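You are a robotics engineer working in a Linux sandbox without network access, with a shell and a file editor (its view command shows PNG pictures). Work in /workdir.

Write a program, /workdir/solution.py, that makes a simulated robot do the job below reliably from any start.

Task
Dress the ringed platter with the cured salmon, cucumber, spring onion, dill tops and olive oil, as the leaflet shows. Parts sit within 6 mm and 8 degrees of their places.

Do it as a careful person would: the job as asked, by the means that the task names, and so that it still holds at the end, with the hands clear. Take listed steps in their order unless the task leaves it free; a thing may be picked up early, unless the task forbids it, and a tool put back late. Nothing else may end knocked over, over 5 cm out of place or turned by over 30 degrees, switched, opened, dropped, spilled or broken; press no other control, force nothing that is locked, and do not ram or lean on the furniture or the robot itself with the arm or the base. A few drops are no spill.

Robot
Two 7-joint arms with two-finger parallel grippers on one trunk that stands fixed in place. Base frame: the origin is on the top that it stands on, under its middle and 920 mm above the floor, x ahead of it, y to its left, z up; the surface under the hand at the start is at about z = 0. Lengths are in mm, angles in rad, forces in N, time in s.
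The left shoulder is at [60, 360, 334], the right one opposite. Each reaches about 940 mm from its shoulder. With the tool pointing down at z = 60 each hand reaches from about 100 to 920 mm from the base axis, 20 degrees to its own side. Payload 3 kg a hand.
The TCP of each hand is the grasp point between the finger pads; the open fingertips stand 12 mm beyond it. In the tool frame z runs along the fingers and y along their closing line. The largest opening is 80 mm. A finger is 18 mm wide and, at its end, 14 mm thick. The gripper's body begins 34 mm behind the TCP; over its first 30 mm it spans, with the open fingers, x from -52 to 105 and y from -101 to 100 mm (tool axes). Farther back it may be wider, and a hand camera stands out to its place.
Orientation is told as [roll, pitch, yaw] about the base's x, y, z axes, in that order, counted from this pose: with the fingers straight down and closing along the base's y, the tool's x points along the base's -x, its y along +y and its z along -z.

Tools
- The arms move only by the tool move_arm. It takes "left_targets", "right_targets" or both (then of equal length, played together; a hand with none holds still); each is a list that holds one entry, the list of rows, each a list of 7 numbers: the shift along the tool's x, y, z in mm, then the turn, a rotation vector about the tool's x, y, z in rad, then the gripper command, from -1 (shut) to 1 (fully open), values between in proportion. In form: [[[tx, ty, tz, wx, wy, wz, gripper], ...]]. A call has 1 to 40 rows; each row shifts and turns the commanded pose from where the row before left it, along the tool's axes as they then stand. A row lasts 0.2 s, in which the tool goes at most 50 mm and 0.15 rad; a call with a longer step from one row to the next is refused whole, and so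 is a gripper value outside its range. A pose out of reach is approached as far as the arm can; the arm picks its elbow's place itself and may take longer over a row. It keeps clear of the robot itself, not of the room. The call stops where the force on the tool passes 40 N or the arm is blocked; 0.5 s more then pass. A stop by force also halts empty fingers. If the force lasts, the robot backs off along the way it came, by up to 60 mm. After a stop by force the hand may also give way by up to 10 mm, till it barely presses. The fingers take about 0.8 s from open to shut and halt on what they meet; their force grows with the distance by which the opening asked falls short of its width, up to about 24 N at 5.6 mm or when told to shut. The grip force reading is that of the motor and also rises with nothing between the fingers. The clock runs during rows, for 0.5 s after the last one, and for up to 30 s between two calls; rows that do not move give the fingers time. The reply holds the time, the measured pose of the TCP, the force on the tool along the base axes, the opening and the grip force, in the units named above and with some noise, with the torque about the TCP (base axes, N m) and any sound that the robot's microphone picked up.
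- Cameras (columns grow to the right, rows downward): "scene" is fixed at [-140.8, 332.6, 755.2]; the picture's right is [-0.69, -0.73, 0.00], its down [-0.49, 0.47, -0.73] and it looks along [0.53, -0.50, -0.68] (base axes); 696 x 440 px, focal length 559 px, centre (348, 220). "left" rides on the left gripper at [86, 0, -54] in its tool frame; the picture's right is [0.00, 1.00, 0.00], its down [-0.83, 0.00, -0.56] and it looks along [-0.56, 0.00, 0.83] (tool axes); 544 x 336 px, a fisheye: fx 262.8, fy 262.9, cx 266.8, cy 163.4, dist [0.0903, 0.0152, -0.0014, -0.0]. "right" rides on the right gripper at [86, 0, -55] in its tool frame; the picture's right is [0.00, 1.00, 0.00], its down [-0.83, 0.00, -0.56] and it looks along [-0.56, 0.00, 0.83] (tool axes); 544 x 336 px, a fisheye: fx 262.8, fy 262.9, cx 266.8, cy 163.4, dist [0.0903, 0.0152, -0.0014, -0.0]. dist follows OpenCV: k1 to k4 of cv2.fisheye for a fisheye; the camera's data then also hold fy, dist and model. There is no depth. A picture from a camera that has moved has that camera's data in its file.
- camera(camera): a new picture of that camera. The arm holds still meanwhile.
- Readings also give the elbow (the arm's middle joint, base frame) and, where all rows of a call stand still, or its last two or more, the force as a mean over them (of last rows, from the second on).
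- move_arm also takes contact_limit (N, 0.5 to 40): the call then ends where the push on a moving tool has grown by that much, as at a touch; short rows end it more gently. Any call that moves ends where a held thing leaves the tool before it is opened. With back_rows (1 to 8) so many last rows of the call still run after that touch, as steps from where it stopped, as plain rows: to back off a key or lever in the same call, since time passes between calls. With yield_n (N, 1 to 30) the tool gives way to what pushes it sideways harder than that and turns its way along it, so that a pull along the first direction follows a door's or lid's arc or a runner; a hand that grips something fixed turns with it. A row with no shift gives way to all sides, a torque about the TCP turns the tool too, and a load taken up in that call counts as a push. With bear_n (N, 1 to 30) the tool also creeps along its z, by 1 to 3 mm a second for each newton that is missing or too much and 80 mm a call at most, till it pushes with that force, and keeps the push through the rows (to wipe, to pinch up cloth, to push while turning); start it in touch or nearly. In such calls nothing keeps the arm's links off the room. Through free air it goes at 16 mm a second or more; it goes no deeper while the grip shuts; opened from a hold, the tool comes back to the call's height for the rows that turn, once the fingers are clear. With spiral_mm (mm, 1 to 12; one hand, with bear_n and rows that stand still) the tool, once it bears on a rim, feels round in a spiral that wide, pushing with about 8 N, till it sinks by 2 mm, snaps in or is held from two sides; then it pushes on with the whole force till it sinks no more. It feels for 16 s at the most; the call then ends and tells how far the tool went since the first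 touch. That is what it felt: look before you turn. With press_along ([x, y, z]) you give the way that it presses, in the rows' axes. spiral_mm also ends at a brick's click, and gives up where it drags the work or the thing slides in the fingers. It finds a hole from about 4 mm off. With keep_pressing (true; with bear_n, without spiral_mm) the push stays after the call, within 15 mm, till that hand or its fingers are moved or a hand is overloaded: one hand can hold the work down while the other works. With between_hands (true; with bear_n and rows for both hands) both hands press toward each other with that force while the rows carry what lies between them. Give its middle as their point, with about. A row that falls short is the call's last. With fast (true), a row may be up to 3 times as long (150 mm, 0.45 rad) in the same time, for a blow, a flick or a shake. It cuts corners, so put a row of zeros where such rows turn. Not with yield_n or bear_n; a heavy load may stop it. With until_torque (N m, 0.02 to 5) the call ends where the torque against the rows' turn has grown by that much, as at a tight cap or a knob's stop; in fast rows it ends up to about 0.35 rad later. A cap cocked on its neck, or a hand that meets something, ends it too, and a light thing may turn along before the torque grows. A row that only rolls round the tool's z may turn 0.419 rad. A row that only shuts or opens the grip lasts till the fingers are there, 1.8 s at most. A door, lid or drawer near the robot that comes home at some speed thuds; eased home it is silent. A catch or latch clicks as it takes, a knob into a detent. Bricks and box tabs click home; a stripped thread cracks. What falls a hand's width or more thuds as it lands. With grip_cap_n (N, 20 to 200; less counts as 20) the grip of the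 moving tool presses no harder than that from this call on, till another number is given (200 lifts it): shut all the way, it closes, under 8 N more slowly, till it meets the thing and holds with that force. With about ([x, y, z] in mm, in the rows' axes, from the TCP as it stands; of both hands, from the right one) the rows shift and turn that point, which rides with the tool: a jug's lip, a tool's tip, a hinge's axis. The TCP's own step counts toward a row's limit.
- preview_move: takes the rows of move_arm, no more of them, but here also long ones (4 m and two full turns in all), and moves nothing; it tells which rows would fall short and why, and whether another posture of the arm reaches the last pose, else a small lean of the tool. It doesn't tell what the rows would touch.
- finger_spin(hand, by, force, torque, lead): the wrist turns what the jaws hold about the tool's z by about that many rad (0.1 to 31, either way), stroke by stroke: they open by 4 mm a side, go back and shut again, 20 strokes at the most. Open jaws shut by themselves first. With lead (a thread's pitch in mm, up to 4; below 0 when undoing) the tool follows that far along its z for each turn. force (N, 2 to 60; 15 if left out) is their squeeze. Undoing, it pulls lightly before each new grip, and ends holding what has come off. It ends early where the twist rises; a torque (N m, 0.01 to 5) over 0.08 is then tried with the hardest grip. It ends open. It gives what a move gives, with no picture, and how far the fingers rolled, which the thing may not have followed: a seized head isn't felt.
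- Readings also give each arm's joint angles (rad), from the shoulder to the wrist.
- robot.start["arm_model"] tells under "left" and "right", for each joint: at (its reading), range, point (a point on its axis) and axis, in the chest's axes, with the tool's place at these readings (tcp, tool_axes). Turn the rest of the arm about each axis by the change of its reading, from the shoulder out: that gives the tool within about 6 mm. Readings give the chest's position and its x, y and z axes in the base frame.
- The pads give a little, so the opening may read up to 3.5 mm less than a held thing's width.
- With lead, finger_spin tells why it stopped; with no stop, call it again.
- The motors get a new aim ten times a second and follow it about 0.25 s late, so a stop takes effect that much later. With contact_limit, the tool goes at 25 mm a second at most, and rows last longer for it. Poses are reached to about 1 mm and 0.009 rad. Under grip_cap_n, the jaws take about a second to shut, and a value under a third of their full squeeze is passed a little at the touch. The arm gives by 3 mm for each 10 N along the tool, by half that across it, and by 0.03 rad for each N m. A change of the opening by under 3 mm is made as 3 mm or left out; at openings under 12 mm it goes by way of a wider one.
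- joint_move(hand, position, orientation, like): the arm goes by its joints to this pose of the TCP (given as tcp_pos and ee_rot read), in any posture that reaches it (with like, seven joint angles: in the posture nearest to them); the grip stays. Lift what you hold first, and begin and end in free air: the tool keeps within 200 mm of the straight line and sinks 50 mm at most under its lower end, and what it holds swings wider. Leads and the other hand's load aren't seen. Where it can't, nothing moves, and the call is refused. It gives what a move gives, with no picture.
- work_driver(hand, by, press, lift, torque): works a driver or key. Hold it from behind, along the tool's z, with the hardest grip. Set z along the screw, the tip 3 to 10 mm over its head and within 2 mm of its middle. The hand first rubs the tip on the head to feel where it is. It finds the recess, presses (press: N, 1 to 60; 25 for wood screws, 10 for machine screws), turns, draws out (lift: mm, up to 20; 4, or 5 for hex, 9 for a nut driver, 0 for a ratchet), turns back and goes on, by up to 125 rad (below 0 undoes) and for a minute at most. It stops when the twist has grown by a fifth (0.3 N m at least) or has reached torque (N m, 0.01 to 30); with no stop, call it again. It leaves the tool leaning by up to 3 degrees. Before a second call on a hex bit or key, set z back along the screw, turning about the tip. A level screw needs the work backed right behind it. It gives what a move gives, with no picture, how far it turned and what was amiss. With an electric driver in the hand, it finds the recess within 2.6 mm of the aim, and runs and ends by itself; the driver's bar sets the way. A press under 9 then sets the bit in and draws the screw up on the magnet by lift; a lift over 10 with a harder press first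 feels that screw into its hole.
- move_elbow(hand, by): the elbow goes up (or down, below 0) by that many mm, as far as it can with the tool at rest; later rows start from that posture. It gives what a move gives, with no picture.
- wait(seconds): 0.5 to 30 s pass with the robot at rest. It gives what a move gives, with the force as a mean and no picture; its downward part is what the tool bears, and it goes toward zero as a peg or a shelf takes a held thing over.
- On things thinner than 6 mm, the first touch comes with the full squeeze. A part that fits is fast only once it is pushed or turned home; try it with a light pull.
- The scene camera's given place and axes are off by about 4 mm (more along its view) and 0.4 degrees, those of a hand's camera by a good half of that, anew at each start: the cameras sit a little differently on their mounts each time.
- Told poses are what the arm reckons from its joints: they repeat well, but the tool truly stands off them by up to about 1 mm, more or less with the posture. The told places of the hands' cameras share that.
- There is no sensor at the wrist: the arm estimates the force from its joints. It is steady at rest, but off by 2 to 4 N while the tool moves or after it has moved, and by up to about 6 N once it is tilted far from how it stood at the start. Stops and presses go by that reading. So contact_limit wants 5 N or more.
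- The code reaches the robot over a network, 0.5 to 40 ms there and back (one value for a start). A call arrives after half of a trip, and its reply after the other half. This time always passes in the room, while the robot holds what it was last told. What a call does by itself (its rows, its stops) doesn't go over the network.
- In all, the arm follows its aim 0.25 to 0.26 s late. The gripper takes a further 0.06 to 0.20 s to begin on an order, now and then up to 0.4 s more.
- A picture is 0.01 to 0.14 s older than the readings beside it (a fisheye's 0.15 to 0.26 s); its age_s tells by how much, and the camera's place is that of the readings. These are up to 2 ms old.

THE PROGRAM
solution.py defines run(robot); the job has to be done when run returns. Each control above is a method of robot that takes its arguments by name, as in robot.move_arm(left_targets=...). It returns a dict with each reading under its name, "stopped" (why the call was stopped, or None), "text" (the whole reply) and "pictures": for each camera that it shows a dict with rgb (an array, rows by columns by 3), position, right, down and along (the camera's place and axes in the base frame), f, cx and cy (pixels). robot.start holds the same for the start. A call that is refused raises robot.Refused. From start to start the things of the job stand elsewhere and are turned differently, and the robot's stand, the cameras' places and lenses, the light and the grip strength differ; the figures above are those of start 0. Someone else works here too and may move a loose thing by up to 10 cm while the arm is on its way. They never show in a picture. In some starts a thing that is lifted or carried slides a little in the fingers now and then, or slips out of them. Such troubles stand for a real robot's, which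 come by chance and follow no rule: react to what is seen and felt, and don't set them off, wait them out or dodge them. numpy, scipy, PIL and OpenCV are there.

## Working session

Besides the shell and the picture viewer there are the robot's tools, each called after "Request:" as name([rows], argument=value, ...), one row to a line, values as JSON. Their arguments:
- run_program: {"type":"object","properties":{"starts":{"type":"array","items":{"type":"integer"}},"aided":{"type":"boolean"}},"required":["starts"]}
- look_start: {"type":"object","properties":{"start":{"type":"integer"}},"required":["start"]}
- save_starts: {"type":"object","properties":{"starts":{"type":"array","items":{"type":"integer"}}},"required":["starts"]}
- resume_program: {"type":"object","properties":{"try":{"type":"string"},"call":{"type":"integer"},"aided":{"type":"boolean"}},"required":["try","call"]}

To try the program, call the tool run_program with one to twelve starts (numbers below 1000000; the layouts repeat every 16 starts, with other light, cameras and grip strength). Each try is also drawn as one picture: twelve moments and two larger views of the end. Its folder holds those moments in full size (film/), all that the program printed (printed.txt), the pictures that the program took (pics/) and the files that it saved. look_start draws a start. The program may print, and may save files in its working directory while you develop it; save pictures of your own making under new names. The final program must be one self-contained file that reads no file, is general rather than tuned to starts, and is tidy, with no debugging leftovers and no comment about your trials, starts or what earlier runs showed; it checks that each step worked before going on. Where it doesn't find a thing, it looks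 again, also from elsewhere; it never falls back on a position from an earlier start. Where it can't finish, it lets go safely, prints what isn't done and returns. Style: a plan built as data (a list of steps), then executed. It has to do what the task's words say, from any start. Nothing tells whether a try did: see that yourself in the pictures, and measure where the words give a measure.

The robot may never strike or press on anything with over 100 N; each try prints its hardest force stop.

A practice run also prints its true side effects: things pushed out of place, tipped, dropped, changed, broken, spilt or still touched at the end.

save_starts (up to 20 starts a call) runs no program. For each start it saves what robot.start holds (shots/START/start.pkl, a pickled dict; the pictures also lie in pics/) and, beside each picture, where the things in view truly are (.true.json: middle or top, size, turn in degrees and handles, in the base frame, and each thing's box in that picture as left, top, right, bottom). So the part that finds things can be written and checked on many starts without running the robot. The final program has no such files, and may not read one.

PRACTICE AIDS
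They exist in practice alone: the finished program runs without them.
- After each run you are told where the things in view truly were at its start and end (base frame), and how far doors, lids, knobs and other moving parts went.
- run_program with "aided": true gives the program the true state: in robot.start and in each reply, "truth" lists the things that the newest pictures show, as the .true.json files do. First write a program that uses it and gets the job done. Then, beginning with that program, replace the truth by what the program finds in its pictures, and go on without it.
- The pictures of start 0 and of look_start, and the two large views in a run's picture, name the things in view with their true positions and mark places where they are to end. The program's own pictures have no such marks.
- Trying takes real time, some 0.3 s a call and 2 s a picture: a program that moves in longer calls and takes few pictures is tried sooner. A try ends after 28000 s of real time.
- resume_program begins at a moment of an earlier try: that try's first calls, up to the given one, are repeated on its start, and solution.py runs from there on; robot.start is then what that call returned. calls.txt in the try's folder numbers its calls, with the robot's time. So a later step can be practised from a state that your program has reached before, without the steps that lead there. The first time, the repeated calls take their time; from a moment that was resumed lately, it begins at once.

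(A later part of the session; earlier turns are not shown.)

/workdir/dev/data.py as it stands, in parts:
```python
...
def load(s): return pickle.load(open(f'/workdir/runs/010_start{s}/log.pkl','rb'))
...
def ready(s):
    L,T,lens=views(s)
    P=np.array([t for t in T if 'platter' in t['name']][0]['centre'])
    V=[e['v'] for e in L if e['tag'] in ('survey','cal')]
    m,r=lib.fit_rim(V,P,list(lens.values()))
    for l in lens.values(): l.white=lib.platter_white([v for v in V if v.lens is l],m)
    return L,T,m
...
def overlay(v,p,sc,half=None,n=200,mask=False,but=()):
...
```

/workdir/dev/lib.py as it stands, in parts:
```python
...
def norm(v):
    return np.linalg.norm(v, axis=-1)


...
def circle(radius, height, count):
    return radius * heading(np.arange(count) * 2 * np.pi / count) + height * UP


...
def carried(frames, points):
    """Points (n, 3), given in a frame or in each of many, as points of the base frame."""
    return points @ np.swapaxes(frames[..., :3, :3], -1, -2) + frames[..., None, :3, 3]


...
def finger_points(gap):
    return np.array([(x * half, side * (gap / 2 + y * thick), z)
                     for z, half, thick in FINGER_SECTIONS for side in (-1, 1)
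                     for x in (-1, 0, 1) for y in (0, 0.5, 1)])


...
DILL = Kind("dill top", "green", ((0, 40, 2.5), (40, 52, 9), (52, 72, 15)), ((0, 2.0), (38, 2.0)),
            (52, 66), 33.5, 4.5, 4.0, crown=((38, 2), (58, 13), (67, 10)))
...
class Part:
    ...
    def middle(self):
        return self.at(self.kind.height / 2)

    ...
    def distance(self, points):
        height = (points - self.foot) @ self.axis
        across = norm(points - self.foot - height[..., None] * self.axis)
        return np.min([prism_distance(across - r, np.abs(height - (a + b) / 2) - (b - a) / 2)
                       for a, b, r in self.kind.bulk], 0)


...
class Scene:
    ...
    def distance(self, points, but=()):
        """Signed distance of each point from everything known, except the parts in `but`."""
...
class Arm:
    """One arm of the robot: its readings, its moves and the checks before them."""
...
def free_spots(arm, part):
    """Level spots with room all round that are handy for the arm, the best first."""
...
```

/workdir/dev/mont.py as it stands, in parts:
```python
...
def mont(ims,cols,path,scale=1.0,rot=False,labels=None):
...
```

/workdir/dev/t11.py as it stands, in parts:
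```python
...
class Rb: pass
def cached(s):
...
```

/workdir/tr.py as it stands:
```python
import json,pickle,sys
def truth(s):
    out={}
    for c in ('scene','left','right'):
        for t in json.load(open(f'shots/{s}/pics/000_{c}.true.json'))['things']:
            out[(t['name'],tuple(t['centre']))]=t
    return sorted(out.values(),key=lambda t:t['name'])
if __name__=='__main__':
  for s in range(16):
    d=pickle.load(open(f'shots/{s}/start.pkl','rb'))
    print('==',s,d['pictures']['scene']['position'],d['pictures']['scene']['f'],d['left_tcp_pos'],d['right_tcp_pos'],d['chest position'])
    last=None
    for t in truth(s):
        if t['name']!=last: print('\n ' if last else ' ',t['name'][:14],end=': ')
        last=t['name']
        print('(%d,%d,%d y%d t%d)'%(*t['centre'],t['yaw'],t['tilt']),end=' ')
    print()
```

```bash
cd /workdir/dev; cat data.py fake.py mk.sh mont.py show.py; cd ..; ls; ls runs; python3 tr.py | head -120
```

```text
import pickle,numpy as np
RUNS=[16,18,19,22,23,24,25,27,28,30]
def load(s): return pickle.load(open(f'/workdir/runs/010_start{s}/log.pkl','rb'))
import lib
def views(s):
    L,T=load(s);lens={}
    for e in L:
        lens.setdefault(e['side'],lib.Lens(e['picture']))
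        e['v']=lib.View(e['picture'],lens[e['side']],e['tool'],e['gap'],e['bodies'])
    return L,T,lens
def ready(s):
    L,T,lens=views(s)
    P=np.array([t for t in T if 'platter' in t['name']][0]['centre'])
    V=[e['v'] for e in L if e['tag'] in ('survey','cal')]
    m,r=lib.fit_rim(V,P,list(lens.values()))
    for l in lens.values(): l.white=lib.platter_white([v for v in V if v.lens is l],m)
    return L,T,m
import cv2
def crop(v,c,half=32,n=200,gamma=.7):
    "upright virtual picture centred on c"
    d=lib.unit(c-v.eye);r=lib.unit(np.cross(d,lib.UP));u=np.cross(d,r)
    a,b=np.meshgrid(np.linspace(-half,half,n),np.linspace(-half,half,n))
    uv=v.project(c+a[...,None]*r+b[...,None]*u).astype(np.float32)
    im=cv2.remap(v.rgb,uv[...,0],uv[...,1],cv2.INTER_CUBIC)
    im=(255*np.clip(im/v.lens.white*.8,0,1)**gamma).astype(np.uint8)
    def to(p):
        q=p-v.eye;q=q*(np.linalg.norm(c-v.eye)/(q@d))[...,None]
        return np.stack([q@r,q@u],-1)/(2*half)*(n-1)+(n-1)/2
    return im,to
def scene_of(s):
    L,T,m=ready(s);sc=lib.Scene(platter=lib.pose(m),columns=[np.array([60,360.]),np.array([60,-360.])])
    sv=[e['v'] for e in L if e['tag']=='survey'];V=[e['v'] for e in L if isinstance(e['tag'],str)]
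    for d in lib.find_discs(sv):
        if lib.norm(d-m)>150:
            c,r=lib.fit_rim(sv,d);sc.plates.append((c[:2],r,lib.PLATE_TOP))
    sc.leaflet=lib.find_leaflet(sv,m)
    W=[e['v'] for e in L if e['tag'] in('survey','sweep')]
    sc.rack=lib.find_rack(W,sc);lib.map_surfaces(W,sc)
    return L,T,sc,V
def compare(parts,T,only=None):
    out=[];T=[t for t in T if 'platter' not in t['name']];used=set()
    for p in parts:
        d=[np.linalg.norm(p.middle-t['centre']) for t in T];k=int(np.argmin(d));t=T[k]
        if d[k]>25 and p.kind is lib.OIL: continue
        if d[k]>25: out.append(f"  EXTRA {p.kind.name} {p.middle.round()} t{np.degrees(p.tilt):.0f} a{getattr(p,'agreement',0):.2f}");continue
        used.add(k);bad=p.kind.name[-4:]!=t['name'][-4:]
        if bad or d[k]>(6 if p.kind is lib.DILL else 2) or abs(np.degrees(p.tilt)-t['tilt'])>4 or getattr(p,'agreement',1)<.6:
            out.append(f"  {'WRONG ' if bad else ''}{p.kind.name} {t['centre']} err {(p.middle-t['centre']).round(1)} tilt {np.degrees(p.tilt):.0f}/{t['tilt']} a{getattr(p,'agreement',0):.2f} {np.round(100*getattr(p,'cover',0))}")
    out+=[f"  MISSED {t['name']} {t['centre']} t{t['tilt']}" for k,t in enumerate(T) if k not in used and (only is None or only(t))]
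    return out
KIND={'cucumber cup':lib.CUP,'cucumber ribbon curl':lib.CURL,'salmon roll':lib.SALMON,'spring onion brush':lib.ONION,'dill top':lib.DILL,'olive oil dish':lib.OIL}
def overlay(v,p,sc,half=None,n=200,mask=False,but=()):
    half=half or (42 if p.kind.slender else 34)
    if mask:
        keep=v.rgb;v.rgb=(v.mask(p.kind.colour)[...,None]*v.lens.white).astype(np.uint8)
    im,to=crop(v,p.middle,half,n)
    if mask: v.rgb=keep;return im
    e=lib.seen_edges(p,v,sc,3,[p,*but])
    for q,w in zip(to(lib.carried(p.frame,e.points)),e.weights): cv2.circle(im,tuple((q*8).round().astype(int).tolist()),5,(255,0,255) if w>.5 else (0,160,255),-1,cv2.LINE_AA,3)
    for h,r in p.kind.crown:
        for q in to(lib.carried(p.frame,lib.circle(r,h,16))): cv2.circle(im,tuple((q*8).round().astype(int).tolist()),4,(255,255,0),-1,cv2.LINE_AA,3)
    return im
"kinematic stand-in for the robot, to debug motion planning offline"
import pickle,numpy as np,sys
sys.path.insert(0,'/workdir')
import solution as S, os
from scipy.spatial.transform import Rotation
class Fake:
    class Refused(Exception): pass
    def __init__(s,n):
        os.chdir('/workdir');import tr
        s.start=pickle.load(open(f'/workdir/shots/{n}/start.pkl','rb'));s.start['truth']=tr.truth(n);s.d=dict(s.start);os.chdir('/tmp');s.n=0
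        s.C={k:S.Chain(s.start['arm_model'][k],np.array([0,0,334.])) for k in ('left','right')}
        s.M={k:S.inverse(s.T(k))@S.camera_pose(s.start['pictures'][k]) for k in s.C}
    def T(s,k): return s.C[k].tool_pose(np.array(s.d[k+'_joint angles']))
    def joint_move(s,hand,position,orientation,like):
        s.n+=1;print(hand,np.round(position),np.round(like,1))
        s.d.update({hand+'_tcp_pos':position,hand+'_ee_rot':orientation,hand+'_joint angles':like});return s.d
    def wait(s,seconds): return s.d
    def camera(s,camera):
        T=s.T(camera)@s.M[camera];p=dict(s.start['pictures'][camera],position=T[:3,3],right=T[:3,0],down=T[:3,1],along=T[:3,2]);return {'pictures':{camera:p}}
if __name__=='__main__': S.run(Fake(int(sys.argv[1])))
#!/bin/bash
# usage: mk.sh out file...   joins the source parts
out=$1; shift
python3 - "$out" "$@" <<'P'
import sys
open(sys.argv[1],'w').write('\n\n'.join(open(f).read().rstrip('\n')+'\n' for f in sys.argv[2:]))
P
import sys,cv2,numpy as np
def mont(ims,cols,path,scale=1.0,rot=False,labels=None):
    ims=[cv2.resize(np.ascontiguousarray(i[::-1,::-1] if rot else i),None,fx=scale,fy=scale,interpolation=cv2.INTER_CUBIC if scale>=1 else cv2.INTER_AREA) for i in ims]
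    h=max(i.shape[0] for i in ims); w=max(i.shape[1] for i in ims)
    rows=(len(ims)+cols-1)//cols; W=np.zeros((h*rows,w*cols,3),np.uint8)
    for k,i in enumerate(ims):
        if labels: cv2.putText(i,str(labels[k]),(3,14),0,0.45,(255,255,0),1,cv2.LINE_AA)
        W[h*(k//cols):h*(k//cols)+i.shape[0],w*(k%cols):w*(k%cols)+i.shape[1]]=i
    cv2.imwrite(path,W[...,::-1])
import pickle,sys,numpy as np
from mont import mont
L,T=pickle.load(open(f'../runs/{sys.argv[1]}/log.pkl','rb'))
a,b=int(sys.argv[2]),int(sys.argv[3])
lab=[f"{k} {e['tag'] if isinstance(e['tag'],str) else e['tag']['name'][:12]} {np.round(e['picture']['position']).astype(int)}" for k,e in enumerate(L)]
mont([e['picture']['rgb'] for e in L[a:b]],int(sys.argv[4]),'../v/a.png',float(sys.argv[5]),labels=lab[a:b])
dev
pics
runs
shots
solution.py
start0
tr.py
v
002_start1
003_start0
004_start0
005_start7
006_start10
007_start0
008_start14
009_start0
009_start6
010_start16
010_start18
010_start19
010_start22
010_start23
010_start24
010_start25
010_start27
010_start28
010_start30
== 0 [-140.8  332.6  755.2] 558.6 [557.8, 46.3, 332.7] [427.8, -361.3, 335.6] [0.0, -0.0, 334.0]
  cucumber cup: (212,59,21 y-90 t0) (322,-66,17 y-176 t12) (181,-247,13 y95 t0) 
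  cucumber ribbo: (411,10,14 y14 t0) (193,-112,19 y158 t15) (345,-1,14 y5 t0) 
  dill top: (574,72,6 y127 t78) (501,-139,6 y79 t78) (493,-328,6 y35 t78) 
  ringed platter: (350,-220,7 y-90 t0) 
  salmon roll: (254,-463,23 y-114 t0) (186,-335,14 y8 t90) (469,-391,15 y18 t0) 
  spring onion b: (495,38,37 y-90 t0) (495,-26,37 y-90 t0) (495,-90,37 y-90 t0) 
== 1 [  89.3   59.1 1033.3] 580.2 [533.8, 208.8, 321.6] [461.5, -243.6, 293.5] [0.1, 0.1, 334.1]
  cucumber cup: (175,-95,13 y-100 t0) (190,149,21 y-101 t0) (420,41,13 y-56 t0) 
  cucumber ribbo: (273,159,22 y-90 t0) (337,94,14 y-174 t0) (378,-281,22 y80 t0) 
  dill top: (548,189,6 y168 t78) (393,139,6 y6 t78) (512,-203,6 y-102 t78) 
  ringed platter: (350,-120,7 y-90 t0) 
  salmon roll: (248,-438,15 y76 t0) (203,-200,15 y-179 t0) (242,-323,23 y-83 t0) 
  spring onion b: (495,138,37 y-90 t0) (495,74,37 y-90 t0) (495,10,37 y-90 t0) 
== 2 [  18.1  -80.3 1012.2] 498.2 [598.7, 315.7, 248.5] [542.9, -184.9, 327.8] [-0.0, -0.0, 334.0]
  cucumber cup: (212,209,21 y-90 t0) (380,193,13 y-138 t0) (212,81,21 y-40 t0) 
  cucumber ribbo: (189,-43,14 y118 t0) (273,145,22 y-20 t0) (273,81,22 y50 t0) 
  dill top: (621,189,6 y-107 t78) (504,-18,6 y155 t78) (504,-151,6 y-12 t78) 
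  ringed platter: (350,-70,7 y-90 t0) 
  salmon roll: (175,-121,15 y57 t0) (413,-228,14 y-81 t90) (495,-94,15 y44 t0) 
  spring onion b: (477,207,37 y-88 t0) (479,143,37 y-88 t0) (481,79,37 y-88 t0) 
== 3 [ 32.2 -66.5 984.2] 567.4 [647.3, 178.6, 250.7] [590.8, -273.9, 332.1] [0.0, -0.1, 333.9]
  cucumber cup: (424,61,13 y153 t0) (212,95,21 y-65 t0) (212,31,21 y-40 t0) 
  cucumber ribbo: (432,153,14 y-95 t0) (313,158,19 y-178 t18) (175,-90,14 y-85 t0) 
  dill top: (588,167,6 y-166 t78) (359,98,6 y-152 t78) (356,30,6 y-147 t78) 
  ringed platter: (346,-125,7 y-90 t0) 
  salmon roll: (481,-317,15 y-171 t0) (235,-407,23 y20 t0) (316,-367,23 y-130 t0) 
  spring onion b: (495,138,37 y-90 t0) (495,74,37 y-90 t0) (495,10,37 y-90 t0) 
== 4 [  29.5   23.2 1023.4] 508.9 [670.5, 48.8, 265.4] [496.3, -415.5, 309.0] [0.1, 0.1, 334.0]
  cucumber cup: (212,159,21 y-90 t0) (212,95,21 y-65 t0) (183,3,21 y-160 t0) 
  cucumber ribbo: (379,66,14 y-179 t0) (189,-140,14 y-68 t0) (311,50,20 y-58 t21) 
  dill top: (630,136,6 y-85 t78) (518,-60,6 y107 t78) (442,192,6 y-34 t78) 
  ringed platter: (350,-120,7 y-90 t0) 
  salmon roll: (172,-257,15 y-176 t0) (184,-403,15 y93 t0) (271,-439,15 y116 t0) 
  spring onion b: (495,138,37 y-90 t0) (495,74,37 y-90 t0) (495,10,37 y-90 t0) 
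== 5 [ 131.8 -720.   654.5] 534.7 [572.0, 267.7, 275.8] [525.4, -220.4, 341.8] [0.1, -0.0, 333.9]
  cucumber cup: (364,144,13 y175 t0) (191,129,21 y127 t0) (212,31,21 y-40 t0) 
  cucumber ribbo: (409,71,14 y41 t0) (273,95,22 y-20 t0) (273,31,22 y50 t0) 
  dill top: (428,149,6 y-105 t78) (591,118,6 y120 t78) (443,-309,6 y-94 t78) 
  ringed platter: (350,-120,7 y-90 t0) 
  salmon roll: (179,-99,15 y8 t0) (176,-186,15 y-40 t0) (514,-209,15 y169 t0) 
  spring onion b: (495,138,37 y-90 t0) (495,74,37 y-90 t0) (495,10,37 y-90 t0) 
== 6 [-44.2 180.6 723.4] 478.0 [578.5, -92.8, 258.0] [442.3, -505.2, 318.0] [0.1, -0.1, 334.0]
  cucumber cup: (193,-296,13 y-80 t0) (173,-83,19 y103 t19) (174,-162,20 y-74 t21) 
  cucumber ribbo: (357,-138,14 y-79 t0) (342,-58,14 y106 t0) (273,-169,22 y50 t0) 
  dill top: (425,-144,6 y-48 t78) (433,-51,6 y95 t78) (527,-269,6 y154 t78) 
  ringed platter: (350,-320,7 y-90 t0) 
  salmon roll: (304,-565,23 y128 t0) (186,-406,15 y-117 t0) (495,-596,15 y-75 t0) 
  spring onion b: (509,-48,37 y-89 t0) (510,-112,37 y-89 t0) (511,-176,37 y-89 t0) 
== 7 [ -58.2   94.2 1245.8] 604.4 [518.5, 164.0, 310.5] [521.9, -188.6, 284.3] [-0.1, 0.3, 333.9]
  cucumber cup: (212,159,21 y-90 t0) (212,95,21 y-65 t0) (187,-82,13 y-96 t0) 
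  cucumber ribbo: (341,154,14 y-17 t0) (418,63,14 y-52 t0) (175,-183,14 y128 t0) 
  dill top: (506,168,41 y-94 t3) (434,158,6 y5 t78) (598,103,6 y-131 t78) 
  ringed platter: (350,-120,7 y-90 t0) 
  salmon roll: (425,-298,14 y92 t90) (498,-376,15 y55 t0) (502,-220,15 y-72 t0) 
  spring onion b: (506,139,37 y-93 t0) (503,76,37 y-93 t0) (499,12,37 y-93 t0) 
== 8 [ 148.4 -777.7  757.2] 503.8 [633.9, 107.7, 261.4] [490.0, -334.4, 344.9] [0.0, -0.0, 334.0]
  cucumber cup: (203,76,21 y11 t0) (425,-1,13 y41 t0) (175,-147,13 y-26 t0) 
  cucumber ribbo: (620,89,14 y120 t0) (304,36,22 y-94 t0) (188,-270,14 y-155 t0) 
  dill top: (512,-97,6 y22 t78) (391,90,6 y115 t78) (501,-185,6 y-20 t78) 
  ringed platter: (350,-170,7 y-90 t0) 
  salmon roll: (191,-461,19 y-120 t21) (510,-307,15 y73 t0) (454,-426,15 y60 t0) 
  spring onion b: (498,112,37 y-88 t0) (500,48,37 y-88 t0) (503,-16,37 y-88 t0) 
== 9 [  66.  -957.9  604.3] 509.1 [485.4, -4.0, 323.4] [356.4, -424.2, 313.4] [-0.0, 0.1, 334.2]
  cucumber cup: (212,59,21 y-90 t0) (176,-227,13 y-109 t0) (212,-69,21 y-40 t0) 
  cucumber ribbo: (389,-32,14 y86 t0) (313,-13,19 y60 t18) (516,-184,14 y109 t0) 
  dill top: (598,102,6 y103 t78) (466,70,22 y31 t111) (596,14,6 y-180 t78) 
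  ringed platter: (350,-220,7 y-90 t0) 
  salmon roll: (510,-367,15 y-37 t0) (191,-299,15 y-73 t0) (277,-538,14 y-179 t90) 
  spring onion b: (495,38,37 y-90 t0) (495,-26,37 y-90 t0) (495,-90,37 y-90 t0) 
== 10 [   3.1 -647.5  726.8] 487.6 [629.4, 172.9, 279.0] [511.1, -293.3, 286.8] [-0.0, -0.0, 334.0]
  cucumber cup: (269,145,21 y144 t0) 
  cucumber ribbo: (348,132,14 y114 t0) (516,-99,14 y142 t0) (271,55,22 y34 t0) 
  dill top: (624,143,6 y-67 t78) (418,125,6 y13 t78) (403,64,6 y-83 t78) 
  leaflet: (664,-140,133 y-90 t0) 
  olive oil dish: (300,-395,22 y-122 t0) 
  ringed platter: (350,-120,7 y-90 t0) 
  salmon roll: (500,-215,15 y-93 t0) (354,-317,23 y174 t0) (490,-288,15 y-11 t0) 
  spring onion b: (506,143,37 y-88 t0) (509,79,37 y-88 t0) (511,15,37 y-88 t0) 
== 11 [-111.4  221.2  814.2] 512.7 [598.3, 21.5, 271.5] [499.2, -416.1, 313.9] [0.0, 0.1, 333.9]
  cucumber cup: (196,31,21 y-169 t0) (276,9,21 y78 t0) (362,-41,13 y128 t0) 
  cucumber ribbo: (353,33,14 y-81 t0) (200,-157,14 y91 t0) (273,-69,22 y50 t0) 
  dill top: (573,15,6 y115 t78) (440,-62,6 y118 t78) (423,42,6 y20 t78) 
  ringed platter: (350,-220,7 y-90 t0) 
  salmon roll: (350,-542,14 y3 t90) (171,-457,15 y14 t0) (462,-452,15 y-171 t0) 
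  spring onion b: (495,38,37 y-90 t0) (495,-26,37 y-90 t0) (495,-90,37 y-90 t0) 
== 12 [ 115.5 -739.9  655.5] 534.0 [619.5, 162.3, 313.0] [542.7, -357.8, 308.8] [0.1, 0.0, 333.9]
  cucumber cup: (200,109,21 y-49 t0) (173,-143,13 y-145 t0) (287,150,21 y56 t0) 
  cucumber ribbo: (380,63,14 y-10 t0) (299,79,22 y3 t0) (189,-61,14 y24 t0) 
  dill top: (516,168,6 y99 t78) (516,-126,6 y144 t78) (384,148,6 y-38 t78) 
  ringed platter: (350,-120,7 y-90 t0) 
  salmon roll: (507,-298,15 y121 t0) (171,-268,15 y-4 t0) (412,-271,23 y45 t0) 
  spring onion b: (462,175,37 y-93 t0) (458,111,37 y-93 t0) (455,47,37 y-93 t0) 
== 13 [  22.  -638.8  765.9] 604.4 [640.4, 201.8, 256.3] [505.1, -242.8, 277.5] [-0.1, -0.1, 334.1]
  cucumber cup: (212,159,21 y-90 t0) (212,95,21 y-65 t0) (189,-72,13 y-80 t0) 
  cucumber ribbo: (420,134,14 y51 t0) (394,53,14 y-173 t0) (320,43,18 y-99 t14) 
  dill top: (596,86,6 y79 t78) (339,148,6 y43 t78) (612,193,6 y138 t78) 
  olive oil dish: (365,-400,22 y142 t0) 
  ringed platter: (350,-120,7 y-90 t0) 
  salmon roll: (426,-305,15 y102 t0) (512,-102,15 y33 t0) 
  spring onion b: (495,138,37 y-90 t0) (495,74,37 y-90 t0) (495,10,37 y-90 t0) 
== 14 [  56.1 -717.2  736. ] 426.4 [540.0, 48.9, 337.6] [573.3, -360.2, 240.4] [-0.0, -0.1, 333.8]
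  cucumber cup: (212,109,21 y-90 t0) (176,-6,21 y72 t23) (411,39,13 y-31 t0) 
  cucumber ribbo: (273,109,22 y-90 t0) (321,10,18 y-15 t13) (178,-157,14 y-107 t0) 
  dill top: (537,42,6 y-31 t78) (680,84,6 y-67 t78) (454,135,6 y173 t78) 
  ringed platter: (350,-170,7 y-90 t0) 
  salmon roll: (171,-335,15 y32 t0) (180,-445,15 y158 t0) (360,-433,23 y-172 t0) 
  spring onion b: (495,88,37 y-90 t0) (495,24,37 y-90 t0) (495,-40,37 y-90 t0) 
== 15 [ 81.8 625.7 620.4] 604.4 [555.7, 114.7, 342.5] [507.7, -322.6, 242.1] [0.2, -0.1, 334.0]
  cucumber cup: (212,159,21 y-90 t0) (386,153,13 y90 t0) (187,45,21 y44 t0) 
  cucumber ribbo: (280,130,22 y-177 t0) (180,-173,14 y61 t0) (312,47,20 y-11 t20) 
  dill top: (593,116,6 y75 t78) (397,70,6 y69 t78) (525,-221,6 y-118 t78) 
  ringed platter: (350,-120,7 y-90 t0) 
  salmon roll: (489,-283,15 y-1 t0) (260,-343,23 y-169 t0) (444,-300,15 y175 t0) 
  spring onion b: (498,138,37 y-89 t0) (499,74,37 y-89 t0) (501,10,37 y-89 t0) 
```

View /workdir/start0/pics/000_scene.png

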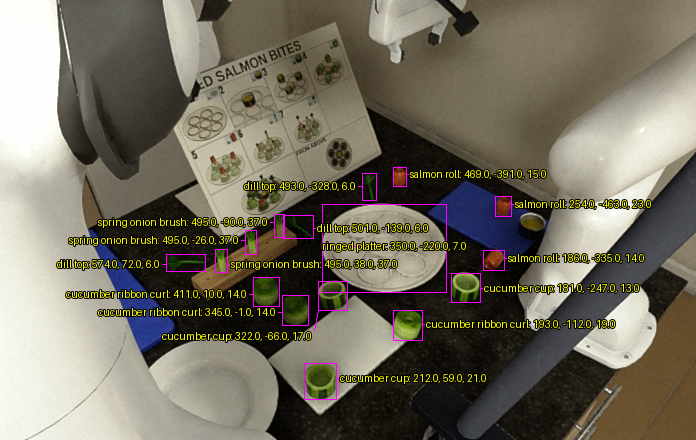

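```bash
cd /workdir/dev; ls /tmp/scene*.pkl; cat > topmap.py <<'E'
from lib import *
def topmap(sc,c,half=150,n=360,tools=(),opening=50,chain=None):
    a,b=np.meshgrid(np.linspace(half,-half,n),np.linspace(half,-half,n))
    im=np.zeros((n,n,3),np.uint8)+30
    for z,col in ((4,(70,70,70)),(11,(60,130,60)),(19,(130,130,60)),(40,(170,100,60)),(100,(200,60,60)),(170,(240,120,120))):
        p=np.stack([c[0]+b,c[1]+a,0*a+z],-1);im[sc.distance(p)<0]=col
    def to(p): return np.stack([(c[1]-p[...,1]+half),(c[0]-p[...,0]+half)],-1)*(n-1)/(2*half)
    for t in tools:
        for q in to(carried(t,finger_points(opening))): cv2.circle(im,tuple(q.round().astype(int).tolist()),1,(255,255,255),-1)
        for q,r in zip(to(carried(t,chain.hand[:,:3])),chain.hand[:,3]): cv2.circle(im,tuple(q.round().astype(int).tolist()),int(r*n/2/half),(120,120,255),1)
    return im,to
E
cat > t12.py <<'E'
from t11 import *
from topmap import topmap
from mont import mont
ims=[];lab=[]
for s,c in ((16,(185,-335)),(27,(440,-61)),(30,(682,83)),(30,(538,41)),(16,(501,-139)),(22,(527,-269)),(24,(512,-97)),(28,(516,-126))):
    sc=cached(s);r=Rb();r.start=pickle.load(open(f'../shots/{s%16}/start.pkl','rb'));sc.columns=[]
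    R,L=Arm(r,'right',sc),Arm(r,'left',sc);R.other=L;L.other=R
    p=min(sc.parts,key=lambda p:norm(p.middle[:2]-c));print(s,p.kind.name,p.foot,p.axis.round(2),free_spots(R,p),free_spots(L,p))
    ims.append(topmap(sc,p.middle,n=300)[0]);lab.append(f'{s} {c}')
mont(ims,4,'../v/a.png',labels=lab)
E
OMP_NUM_THREADS=1 python3 t12.py
```

```text
/tmp/scene16.pkl
/tmp/scene18.pkl
/tmp/scene19.pkl
/tmp/scene22.pkl
/tmp/scene23.pkl
/tmp/scene24.pkl
/tmp/scene25.pkl
/tmp/scene27.pkl
/tmp/scene28.pkl
/tmp/scene30.pkl
16 salmon roll [ 187.4 -349.8   13.2] [-0.2  1.  -0. ] [[ 465. -501.    0.]
 [  78.   -6.    0.]
 [  69.  -78.    0.]] [[  69.  -69.    0.]
 [ 501.  219.    8.]
 [  60. -141.    0.]]
27 dill top [417.3 -87.3   3.1] [0.6 0.7 0.2] [[ 474. -357.    0.]
 [ 339. -429.    8.]
 [  60.  -87.    0.]] [[  60. -105.    0.]
 [ 519.  219.    8.]
 [ 591.  219.    8.]]
30 dill top [707.2 107.    1.1] [-0.7 -0.7  0.2] [[  60.  -60.    0.]
 [ 483. -294.    0.]
 [ 510. -447.    0.]] [[  60.  -69.    0.]
 [ 510.  264.    8.]
 [  60. -141.    0.]]
30 dill top [543.7  76.    2. ] [-0.2 -1.   0.2] [[  60.  -60.    0.]
 [ 483. -294.    0.]
 [ 510. -447.    0.]] [[  60.  -69.    0.]
 [ 510.  264.    8.]
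 [  60. -141.    0.]]
16 dill top [ 466.7 -142.6    2.4] [1.  0.2 0.2] [[  60.  -24.    0.]
 [ 429. -492.    0.]
 [ 501. -483.    0.]] [[  60.  -87.    0.]
 [ 519.  219.    8.]
 [  60. -159.    0.]]
22 dill top [ 521.4 -303.     2.2] [0.1 1.  0.2] [[ 411. -582.    0.]
 [ 636.  -15.    0.]
 [ 510.  111.    8.]] [[510. 111.   8.]
 [582. 111.   8.]
 [654. 111.   8.]]
24 dill top [489.6 -70.3   0.8] [ 0.7 -0.7  0.2] [[ 78. -24.   0.]
 [510. 264.   8.]
 [582. 264.   8.]] [[  78.  -69.    0.]
 [ 510.  264.    8.]
 [  60. -141.    0.]]
28 dill top [ 505.7 -160.1    0.8] [0.2 0.9 0.2] [[ 501. -393.    0.]
 [ 492. -222.    0.]
 [ 663.  174.    0.]] [[ 519.  318.    8.]
 [  60. -105.    0.]
 [ 591.  318.    8.]]
```

View /workdir/v/a.png

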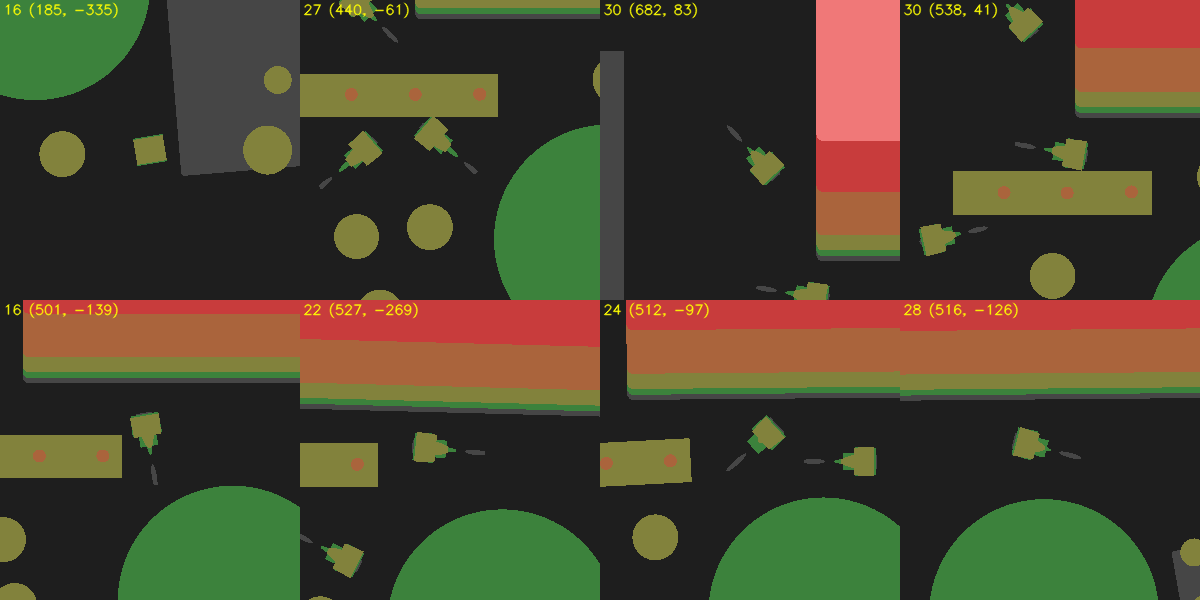

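```bash
cd /workdir/dev; cat > t13.py <<'E'
from t11 import *
from mont import mont
ims=[]
for s in (16,27,23):
    L,T,m=ready(s);sc=cached(s)
    for p in sc.parts:
        if p.kind is DILL:
            C=[e['v'] for e in L if isinstance(e['tag'],dict) and norm(e['tag']['centre']-p.middle)<20]
            ims+=[overlay(v,p,sc,n=250) for v in C[:2]]
mont(ims[:15],5,'../v/a.png')
E
OMP_NUM_THREADS=1 python3 t13.py; ls ../runs/00[3-8]*/pics | head -80; cat ../runs/004_start0/printed.txt | head -40
```

```text
../runs/003_start0/pics:
000_left.json
000_left.png
000_right.json
000_right.png
000_scene.json
000_scene.png
003_right.json
003_right.png
006_right.json
006_right.png
008_right.json
008_right.png
010_right.json
010_right.png
012_right.json
012_right.png
014_right.json
014_right.png
016_right.json
016_right.png
019_right.json
019_right.png
021_right.json
021_right.png
023_right.json
023_right.png
025_right.json
025_right.png
028_right.json
028_right.png
031_right.json
031_right.png
036_right.json
036_right.png
040_right.json
040_right.png
045_right.json
045_right.png
050_right.json
050_right.png
055_right.json
055_right.png
059_right.json
059_right.png
064_right.json
064_right.png
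066_scene.json
066_scene.png

../runs/004_start0/pics:
000_left.json
000_left.png
000_right.json
000_right.png
000_scene.json
000_scene.png

../runs/005_start7/pics:
000_left.json
000_left.png
000_right.json
000_right.png
000_scene.json
000_scene.png
003_right.json
003_right.png
006_right.json
006_right.png
013_right.json
013_right.png
016_right.json
016_right.png
018_right.json
018_right.png
022_right.json
022_right.png
024_right.json
024_right.png
027_right.json
left t 2.1 to [450. 300. 300.] err [-0.2  0.2 -0.3] [-0.002 -0.002 -0.   ] F [-2.1, 0.6, 0.3] gap 80.0 0.0 None []
right t 3.6 to [ 400. -360.  150.] err [-0.7  0.5  0. ] [0. 0. 0.] F [0.0, 0.5, 1.5] gap 80.0 0.0 None []
{'stopped': None, 'text': 'every row is in reach', 'every row is in reach': '', 'truth': [{'name': 'ringed platter', 'centre': [350.0, -220.0, 7.0], 'size': [230.0, 226.0, 14.0], 'yaw': -90.0, 'tilt': 0, 'foot_top_z': [0.0, 14.0]}, {'name': 'cucumber cup', 'centre': [212.0, 59.0, 21.0], 'size': [46.0, 46.0, 26.0], 'yaw': -90.0, 'tilt': 0, 'foot_top_z': [8.0, 34.0]}, {'name': 'salmon roll', 'centre': [254.0, -463.0, 23.0], 'size': [29.0, 28.0, 30.0], 'yaw': -114.0, 'tilt': 0, 'foot_top_z': [8.0, 38.0]}, {'name': 'dill top', 'centre': [574.0, 72.0, 6.0], 'size': [30.0, 32.0, 72.0], 'yaw': 127.0, 'tilt': 78, 'foot_top_z': [-22.0, 34.0]}, {'name': 'cucumber ribbon curl', 'centre': [411.0, 10.0, 14.0], 'size': [45.0, 43.0, 27.0], 'yaw': 14.0, 'tilt': 0, 'foot_top_z': [0.0, 27.0]}, {'name': 'spring onion brush', 'centre': [495.0, 38.0, 37.0], 'size': [16.0, 15.0, 64.0], 'yaw': -90.0, 'tilt': 0, 'foot_top_z': [5.0, 69.0]}, {'name': 'cucumber cup', 'centre': [322.0, -66.0, 17.0], 'size': [46.0, 46.0, 26.0], 'yaw': -176.0, 'tilt': 12, 'foot_top_z': [-1.0, 35.0]}, {'name': 'salmon roll', 'centre': [186.0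, -335.0, 14.0], 'size': [29.0, 28.0, 30.0], 'yaw': 8.0, 'tilt': 90, 'foot_top_z': [-4.0, 32.0]}, {'name': 'dill top', 'centre': [501.0, -139.0, 6.0], 'size': [30.0, 32.0, 72.0], 'yaw': 79.0, 'tilt': 78, 'foot_top_z': [-22.0, 34.0]}, {'name': 'cucumber ribbon curl', 'centre': [193.0, -112.0, 19.0], 'size': [45.0, 43.0, 27.0], 'yaw': 158.0, 'tilt': 15, 'foot_top_z': [-2.0, 39.0]}, {'name': 'spring onion brush', 'centre': [495.0, -26.0, 37.0], 'size': [16.0, 15.0, 64.0], 'yaw': -90.0, 'tilt': 0, 'foot_top_z': [5.0, 69.0]}, {'name': 'cucumber cup', 'centre': [181.0, -247.0, 13.0], 'size': [46.0, 46.0, 26.0], 'yaw': 95.0, 'tilt': 0, 'foot_top_z': [0.0, 26.0]}, {'name': 'salmon roll', 'centre': [469.0, -391.0, 15.0], 'size': [29.0, 28.0, 30.0], 'yaw': 18.0, 'tilt': 0, 'foot_top_z': [0.0, 30.0]}, {'name': 'dill top', 'centre': [493.0, -328.0, 6.0], 'size': [30.0, 32.0, 72.0], 'yaw': 35.0, 'tilt': 78, 'foot_top_z': [-22.0, 34.0]}, {'name': 'cucumber ribbon curl', 'centre': [345.0, -1.0, 14.0], 'size': [45.0, 43.0, 27.0], 'yaw': 5.0, 'tilt': 0, 'foot_top_z': [0.0, 27.0]}, {'name': 'spring onion brush', 'centre': [495.0, -90.0, 37.0], 'size': [16.0, 15.0, 64.0], 'yaw': -90.0, 'tilt': 0, 'foot_top_z': [5.0, 69.0]}], 'pictures': {}}
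{'stopped': None, 'text': "right hand would fall short: row 1 (row 1: the arm would meet the robot's body; short by 186.0 mm and 0.0 rad; no clear posture reaches the last pose from here)", 'right hand would fall short': "row 1 (row 1: the arm would meet the robot's body; short by 186.0 mm and 0.0 rad; no clear posture reaches the last pose from here)", 'truth': [{'name': 'ringed platter', 'centre': [350.0, -220.0, 7.0], 'size': [230.0, 226.0, 14.0], 'yaw': -90.0, 'tilt': 0, 'foot_top_z': [0.0, 14.0]}, {'name': 'cucumber cup', 'centre': [212.0, 59.0, 21.0], 'size': [46.0, 46.0, 26.0], 'yaw': -90.0, 'tilt': 0, 'foot_top_z': [8.0, 34.0]}, {'name': 'salmon roll', 'centre': [254.0, -463.0, 23.0], 'size': [29.0, 28.0, 30.0], 'yaw': -114.0, 'tilt': 0, 'foot_top_z': [8.0, 38.0]}, {'name': 'dill top', 'centre': [574.0, 72.0, 6.0], 'size': [30.0, 32.0, 72.0], 'yaw': 127.0, 'tilt': 78, 'foot_top_z': [-22.0, 34.0]}, {'name': 'cucumber ribbon curl', 'centre': [411.0, 10.0, 14.0], 'size': [45.0, 43.0, 27.0], 'yaw': 14.0, 'tilt': 0, 'foot_top_z': [0.0, 27.0]}, {'name': 'spring onion brush', 'centre': [495.0, 38.0, 37.0], 'size': [16.0, 15.0, 64.0], 'yaw': -90.0, 'tilt': 0, 'foot_top_z': [5.0, 69.0]}, {'name': 'cucumber cup', 'centre': [322.0, -66.0, 17.0], 'size': [46.0, 46.0, 26.0], 'yaw': -176.0, 'tilt': 12, 'foot_top_z': [-1.0, 35.0]}, {'name': 'salmon roll', 'centre': [186.0, -335.0, 14.0], 'size': [29.0, 28.0, 30.0], 'yaw': 8.0, 'tilt': 90, 'foot_top_z': [-4.0, 32.0]}, {'name': 'dill top', 'centre': [501.0, -139.0, 6.0], 'size': [30.0, 32.0, 72.0], 'yaw': 79.0, 'tilt': 78, 'foot_top_z': [-22.0, 34.0]}, {'name': 'cucumber ribbon curl', 'centre': [193.0, -112.0, 19.0], 'size': [45.0, 43.0, 27.0], 'yaw': 158.0, 'tilt': 15, 'foot_top_z': [-2.0, 39.0]}, {'name': 'spring onion brush',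 'centre': [495.0, -26.0, 37.0], 'size': [16.0, 15.0, 64.0], 'yaw': -90.0, 'tilt': 0, 'foot_top_z': [5.0, 69.0]}, {'name': 'cucumber cup', 'centre': [181.0, -247.0, 13.0], 'size': [46.0, 46.0, 26.0], 'yaw': 95.0, 'tilt': 0, 'foot_top_z': [0.0, 26.0]}, {'name': 'salmon roll', 'centre': [469.0, -391.0, 15.0], 'size': [29.0, 28.0, 30.0], 'yaw': 18.0, 'tilt': 0, 'foot_top_z': [0.0, 30.0]}, {'name': 'dill top', 'centre': [493.0, -328.0, 6.0], 'size': [30.0, 32.0, 72.0], 'yaw': 35.0, 'tilt': 78, 'foot_top_z': [-22.0, 34.0]}, {'name': 'cucumber ribbon curl', 'centre': [345.0, -1.0, 14.0], 'size': [45.0, 43.0, 27.0], 'yaw': 5.0, 'tilt': 0, 'foot_top_z': [0.0, 27.0]}, {'name': 'spring onion brush', 'centre': [495.0, -90.0, 37.0], 'size': [16.0, 15.0, 64.0], 'yaw': -90.0, 'tilt': 0, 'foot_top_z': [5.0, 69.0]}], 'pictures': {}}
R (254, -463) 0 right hand would fall short: row 2, 3 (row 2: joint 4 at its end (1 is at the shoulder); short by 75.0 mm and 0.0 rad; another posture of the arm reaches the last pose) 0.1
R (254, -463) 1.57 right hand would fall short: row 2, 3 (row 2: joint 4 at its end (1 is at the shoulder); short by 75.0 mm and 0.0 rad; another posture of the arm reaches the last pose) 0.2
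R (254, -463) -1.57 right hand would fall short: row 2, 3 (row 2: joint 4 at its end (1 is at the shoulder); short by 75.0 mm and 0.0 rad; another posture of the arm reaches the last pose) 0.2
R (254, -463) 3.1 right hand would fall short: row 2, 3 (row 2: the arm would meet the robot's body; short by 104.0 mm and 0.0 rad; another posture of the arm reaches the last pose) 0.3
R (186, -335) 0 right hand would fall short: row 2, 3 (row 2: joint 4 at its end (1 is at the shoulder); short by 144.0 mm and 0.0 rad; no clear posture reaches the last pose from here) 0.1
R (186, -335) 1.57 right hand would fall short: row 2, 3 (row 2: joint 4 at its end (1 is at the shoulder); short by 144.0 mm and 0.0 rad; no clear posture reaches the last pose from here) 0.2
R (186, -335) -1.57 right hand would fall short: row 2, 3 (row 2: joint 4 at its end (1 is at the shoulder); short by 144.0 mm and 0.0 rad; no clear posture reaches the last pose from here) 0.2
R (186, -335) 3.1 right hand would fall short: row 2, 3 (row 2: the arm would meet the robot's body; short by 158.0 mm and 0.0 rad; no clear posture reaches the last pose from here; it does with the tool turned by [0.017, 0.524, 0.0] rad about the base axes) 0.3
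R (171, -335) 0 right hand would fall short: row 2, 3 (row 2: the arm would meet the robot's body; short by 159.0 mm and 0.0 rad; no clear posture reaches the last pose from here) 0.1
R (171, -335) 1.57 right hand would fall short: row 2, 3 (row 2: the arm would meet the robot's body; short by 172.0 mm and 0.0 rad; no clear posture reaches the last pose from here) 0.2
R (171, -335) -1.57 right hand would fall short: row 2, 3 (row 2: joint 4 at its end (1 is at the shoulder); short by 159.0 mm and 0.0 rad; no clear posture reaches the last pose from here) 0.2
R (171, -335) 3.1 right hand would fall short: row 2, 3 (row 2: the arm would meet the robot's body; short by 172.0 mm and 0.0 rad; no clear posture reaches the last pose from here) 0.3
R (171, -457) 0 right hand would fall short: row 2, 3 (row 2: joint 4 at its end (1 is at the shoulder); short by 168.0 mm and 0.0 rad; no clear posture reaches the last pose from here; it does with the tool turned by [0.192, 0.192, 0.0] rad about the base axes) 0.1
R (171, -457) 1.57 right hand would fall short: row 2, 3 (row 2: joint 4 at its end (1 is at the shoulder); short by 168.0 mm and 0.0 rad; no clear posture reaches the last pose from here; it does with the tool turned by [0.192, 0.192, 0.0] rad about the base axes) 0.2
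R (171, -457) -1.57 right hand would fall short: row 2, 3 (row 2: joint 4 at its end (1 is at the shoulder); short by 168.0 mm and 0.0 rad; no clear posture reaches the last pose from here; it does with the tool turned by [0.192, 0.192, 0.0] rad about the base axes) 0.2
R (171, -457) 3.1 right hand would fall short: row 2, 3 (row 2: the arm would meet the robot's body; short by 184.0 mm and 0.0 rad; no clear posture reaches the last pose from here; it does with the tool turned by [-0.175, 0.192, 0.0] rad about the base axes) 0.3
R (181, -247) 0 right hand would fall short: row 2, 3 (row 2: the arm would meet the robot's body; short by 160.0 mm and 0.0 rad; no clear posture reaches the last pose from here; it does with the tool turned by [-0.262, 0.0, 0.0] rad about the base axes) 0.1
R (181, -247) 1.57 right hand would fall short: row 2, 3 (row 2: the arm would meet the robot's body; short by 178.0 mm and 0.0 rad; no clear posture reaches the last pose from here; it does with the tool turned by [-0.262, 0.0, 0.0] rad about the base axes) 0.2
R (181, -247) -1.57 right hand would fall short: row 2, 3 (row 2: the arm would meet the robot's body; short by 160.0 mm and 0.0 rad; no clear posture reaches the last pose from here; it does with the tool turned by [-0.262, 0.0, 0.0] rad about the base axes) 0.2
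R (181, -247) 3.1 right hand would fall short: row 2, 3 (row 2: the arm would meet the robot's body; short by 178.0 mm and 0.0 rad; no clear posture reaches the last pose from here; it does with the tool turned by [-0.262, 0.017, 0.0] rad about the base axes) 0.3
right t 5.8 to [ 350. -600.  300.] err [-0.4  0.1  0. ] [-0.003 -0.    -0.002] F [0.5, 2.3, 0.3] gap 80.0 0.0 None []
right t 7.6 to [ 150. -730.  350.] err [-0.4  0.1  0.1] [-0.004 -0.001  0.004] F [-0.6, 1.4, 0.0] gap 80.0 0.0 None []
time: 7.6
left_tcp_pos: [450.2, 299.7, 299.7]
left_ee_rot: [0.0, 0.0, 0.0]
left_ft_force: [-1.5, -0.4, -1.2]
left_moment: [0.07, -0.11, 0.01]
left_finger_gap: 80.0
left_grip_force: 0.1
left_joint angles: [0.243, -0.431, -0.087, 2.601, -0.044, 0.97, 0.188]
left_elbow: [5.8, 381.1, 655.1]
right_tcp_pos: [149.6, -729.9, 350.1]
right_ee_rot: [0.0, -0.004, -1.296]
right_ft_force: [-0.6, 1.4, 0.0]
right_moment: [-0.18, 0.01, 0.04]
right_finger_gap: 80.0
```

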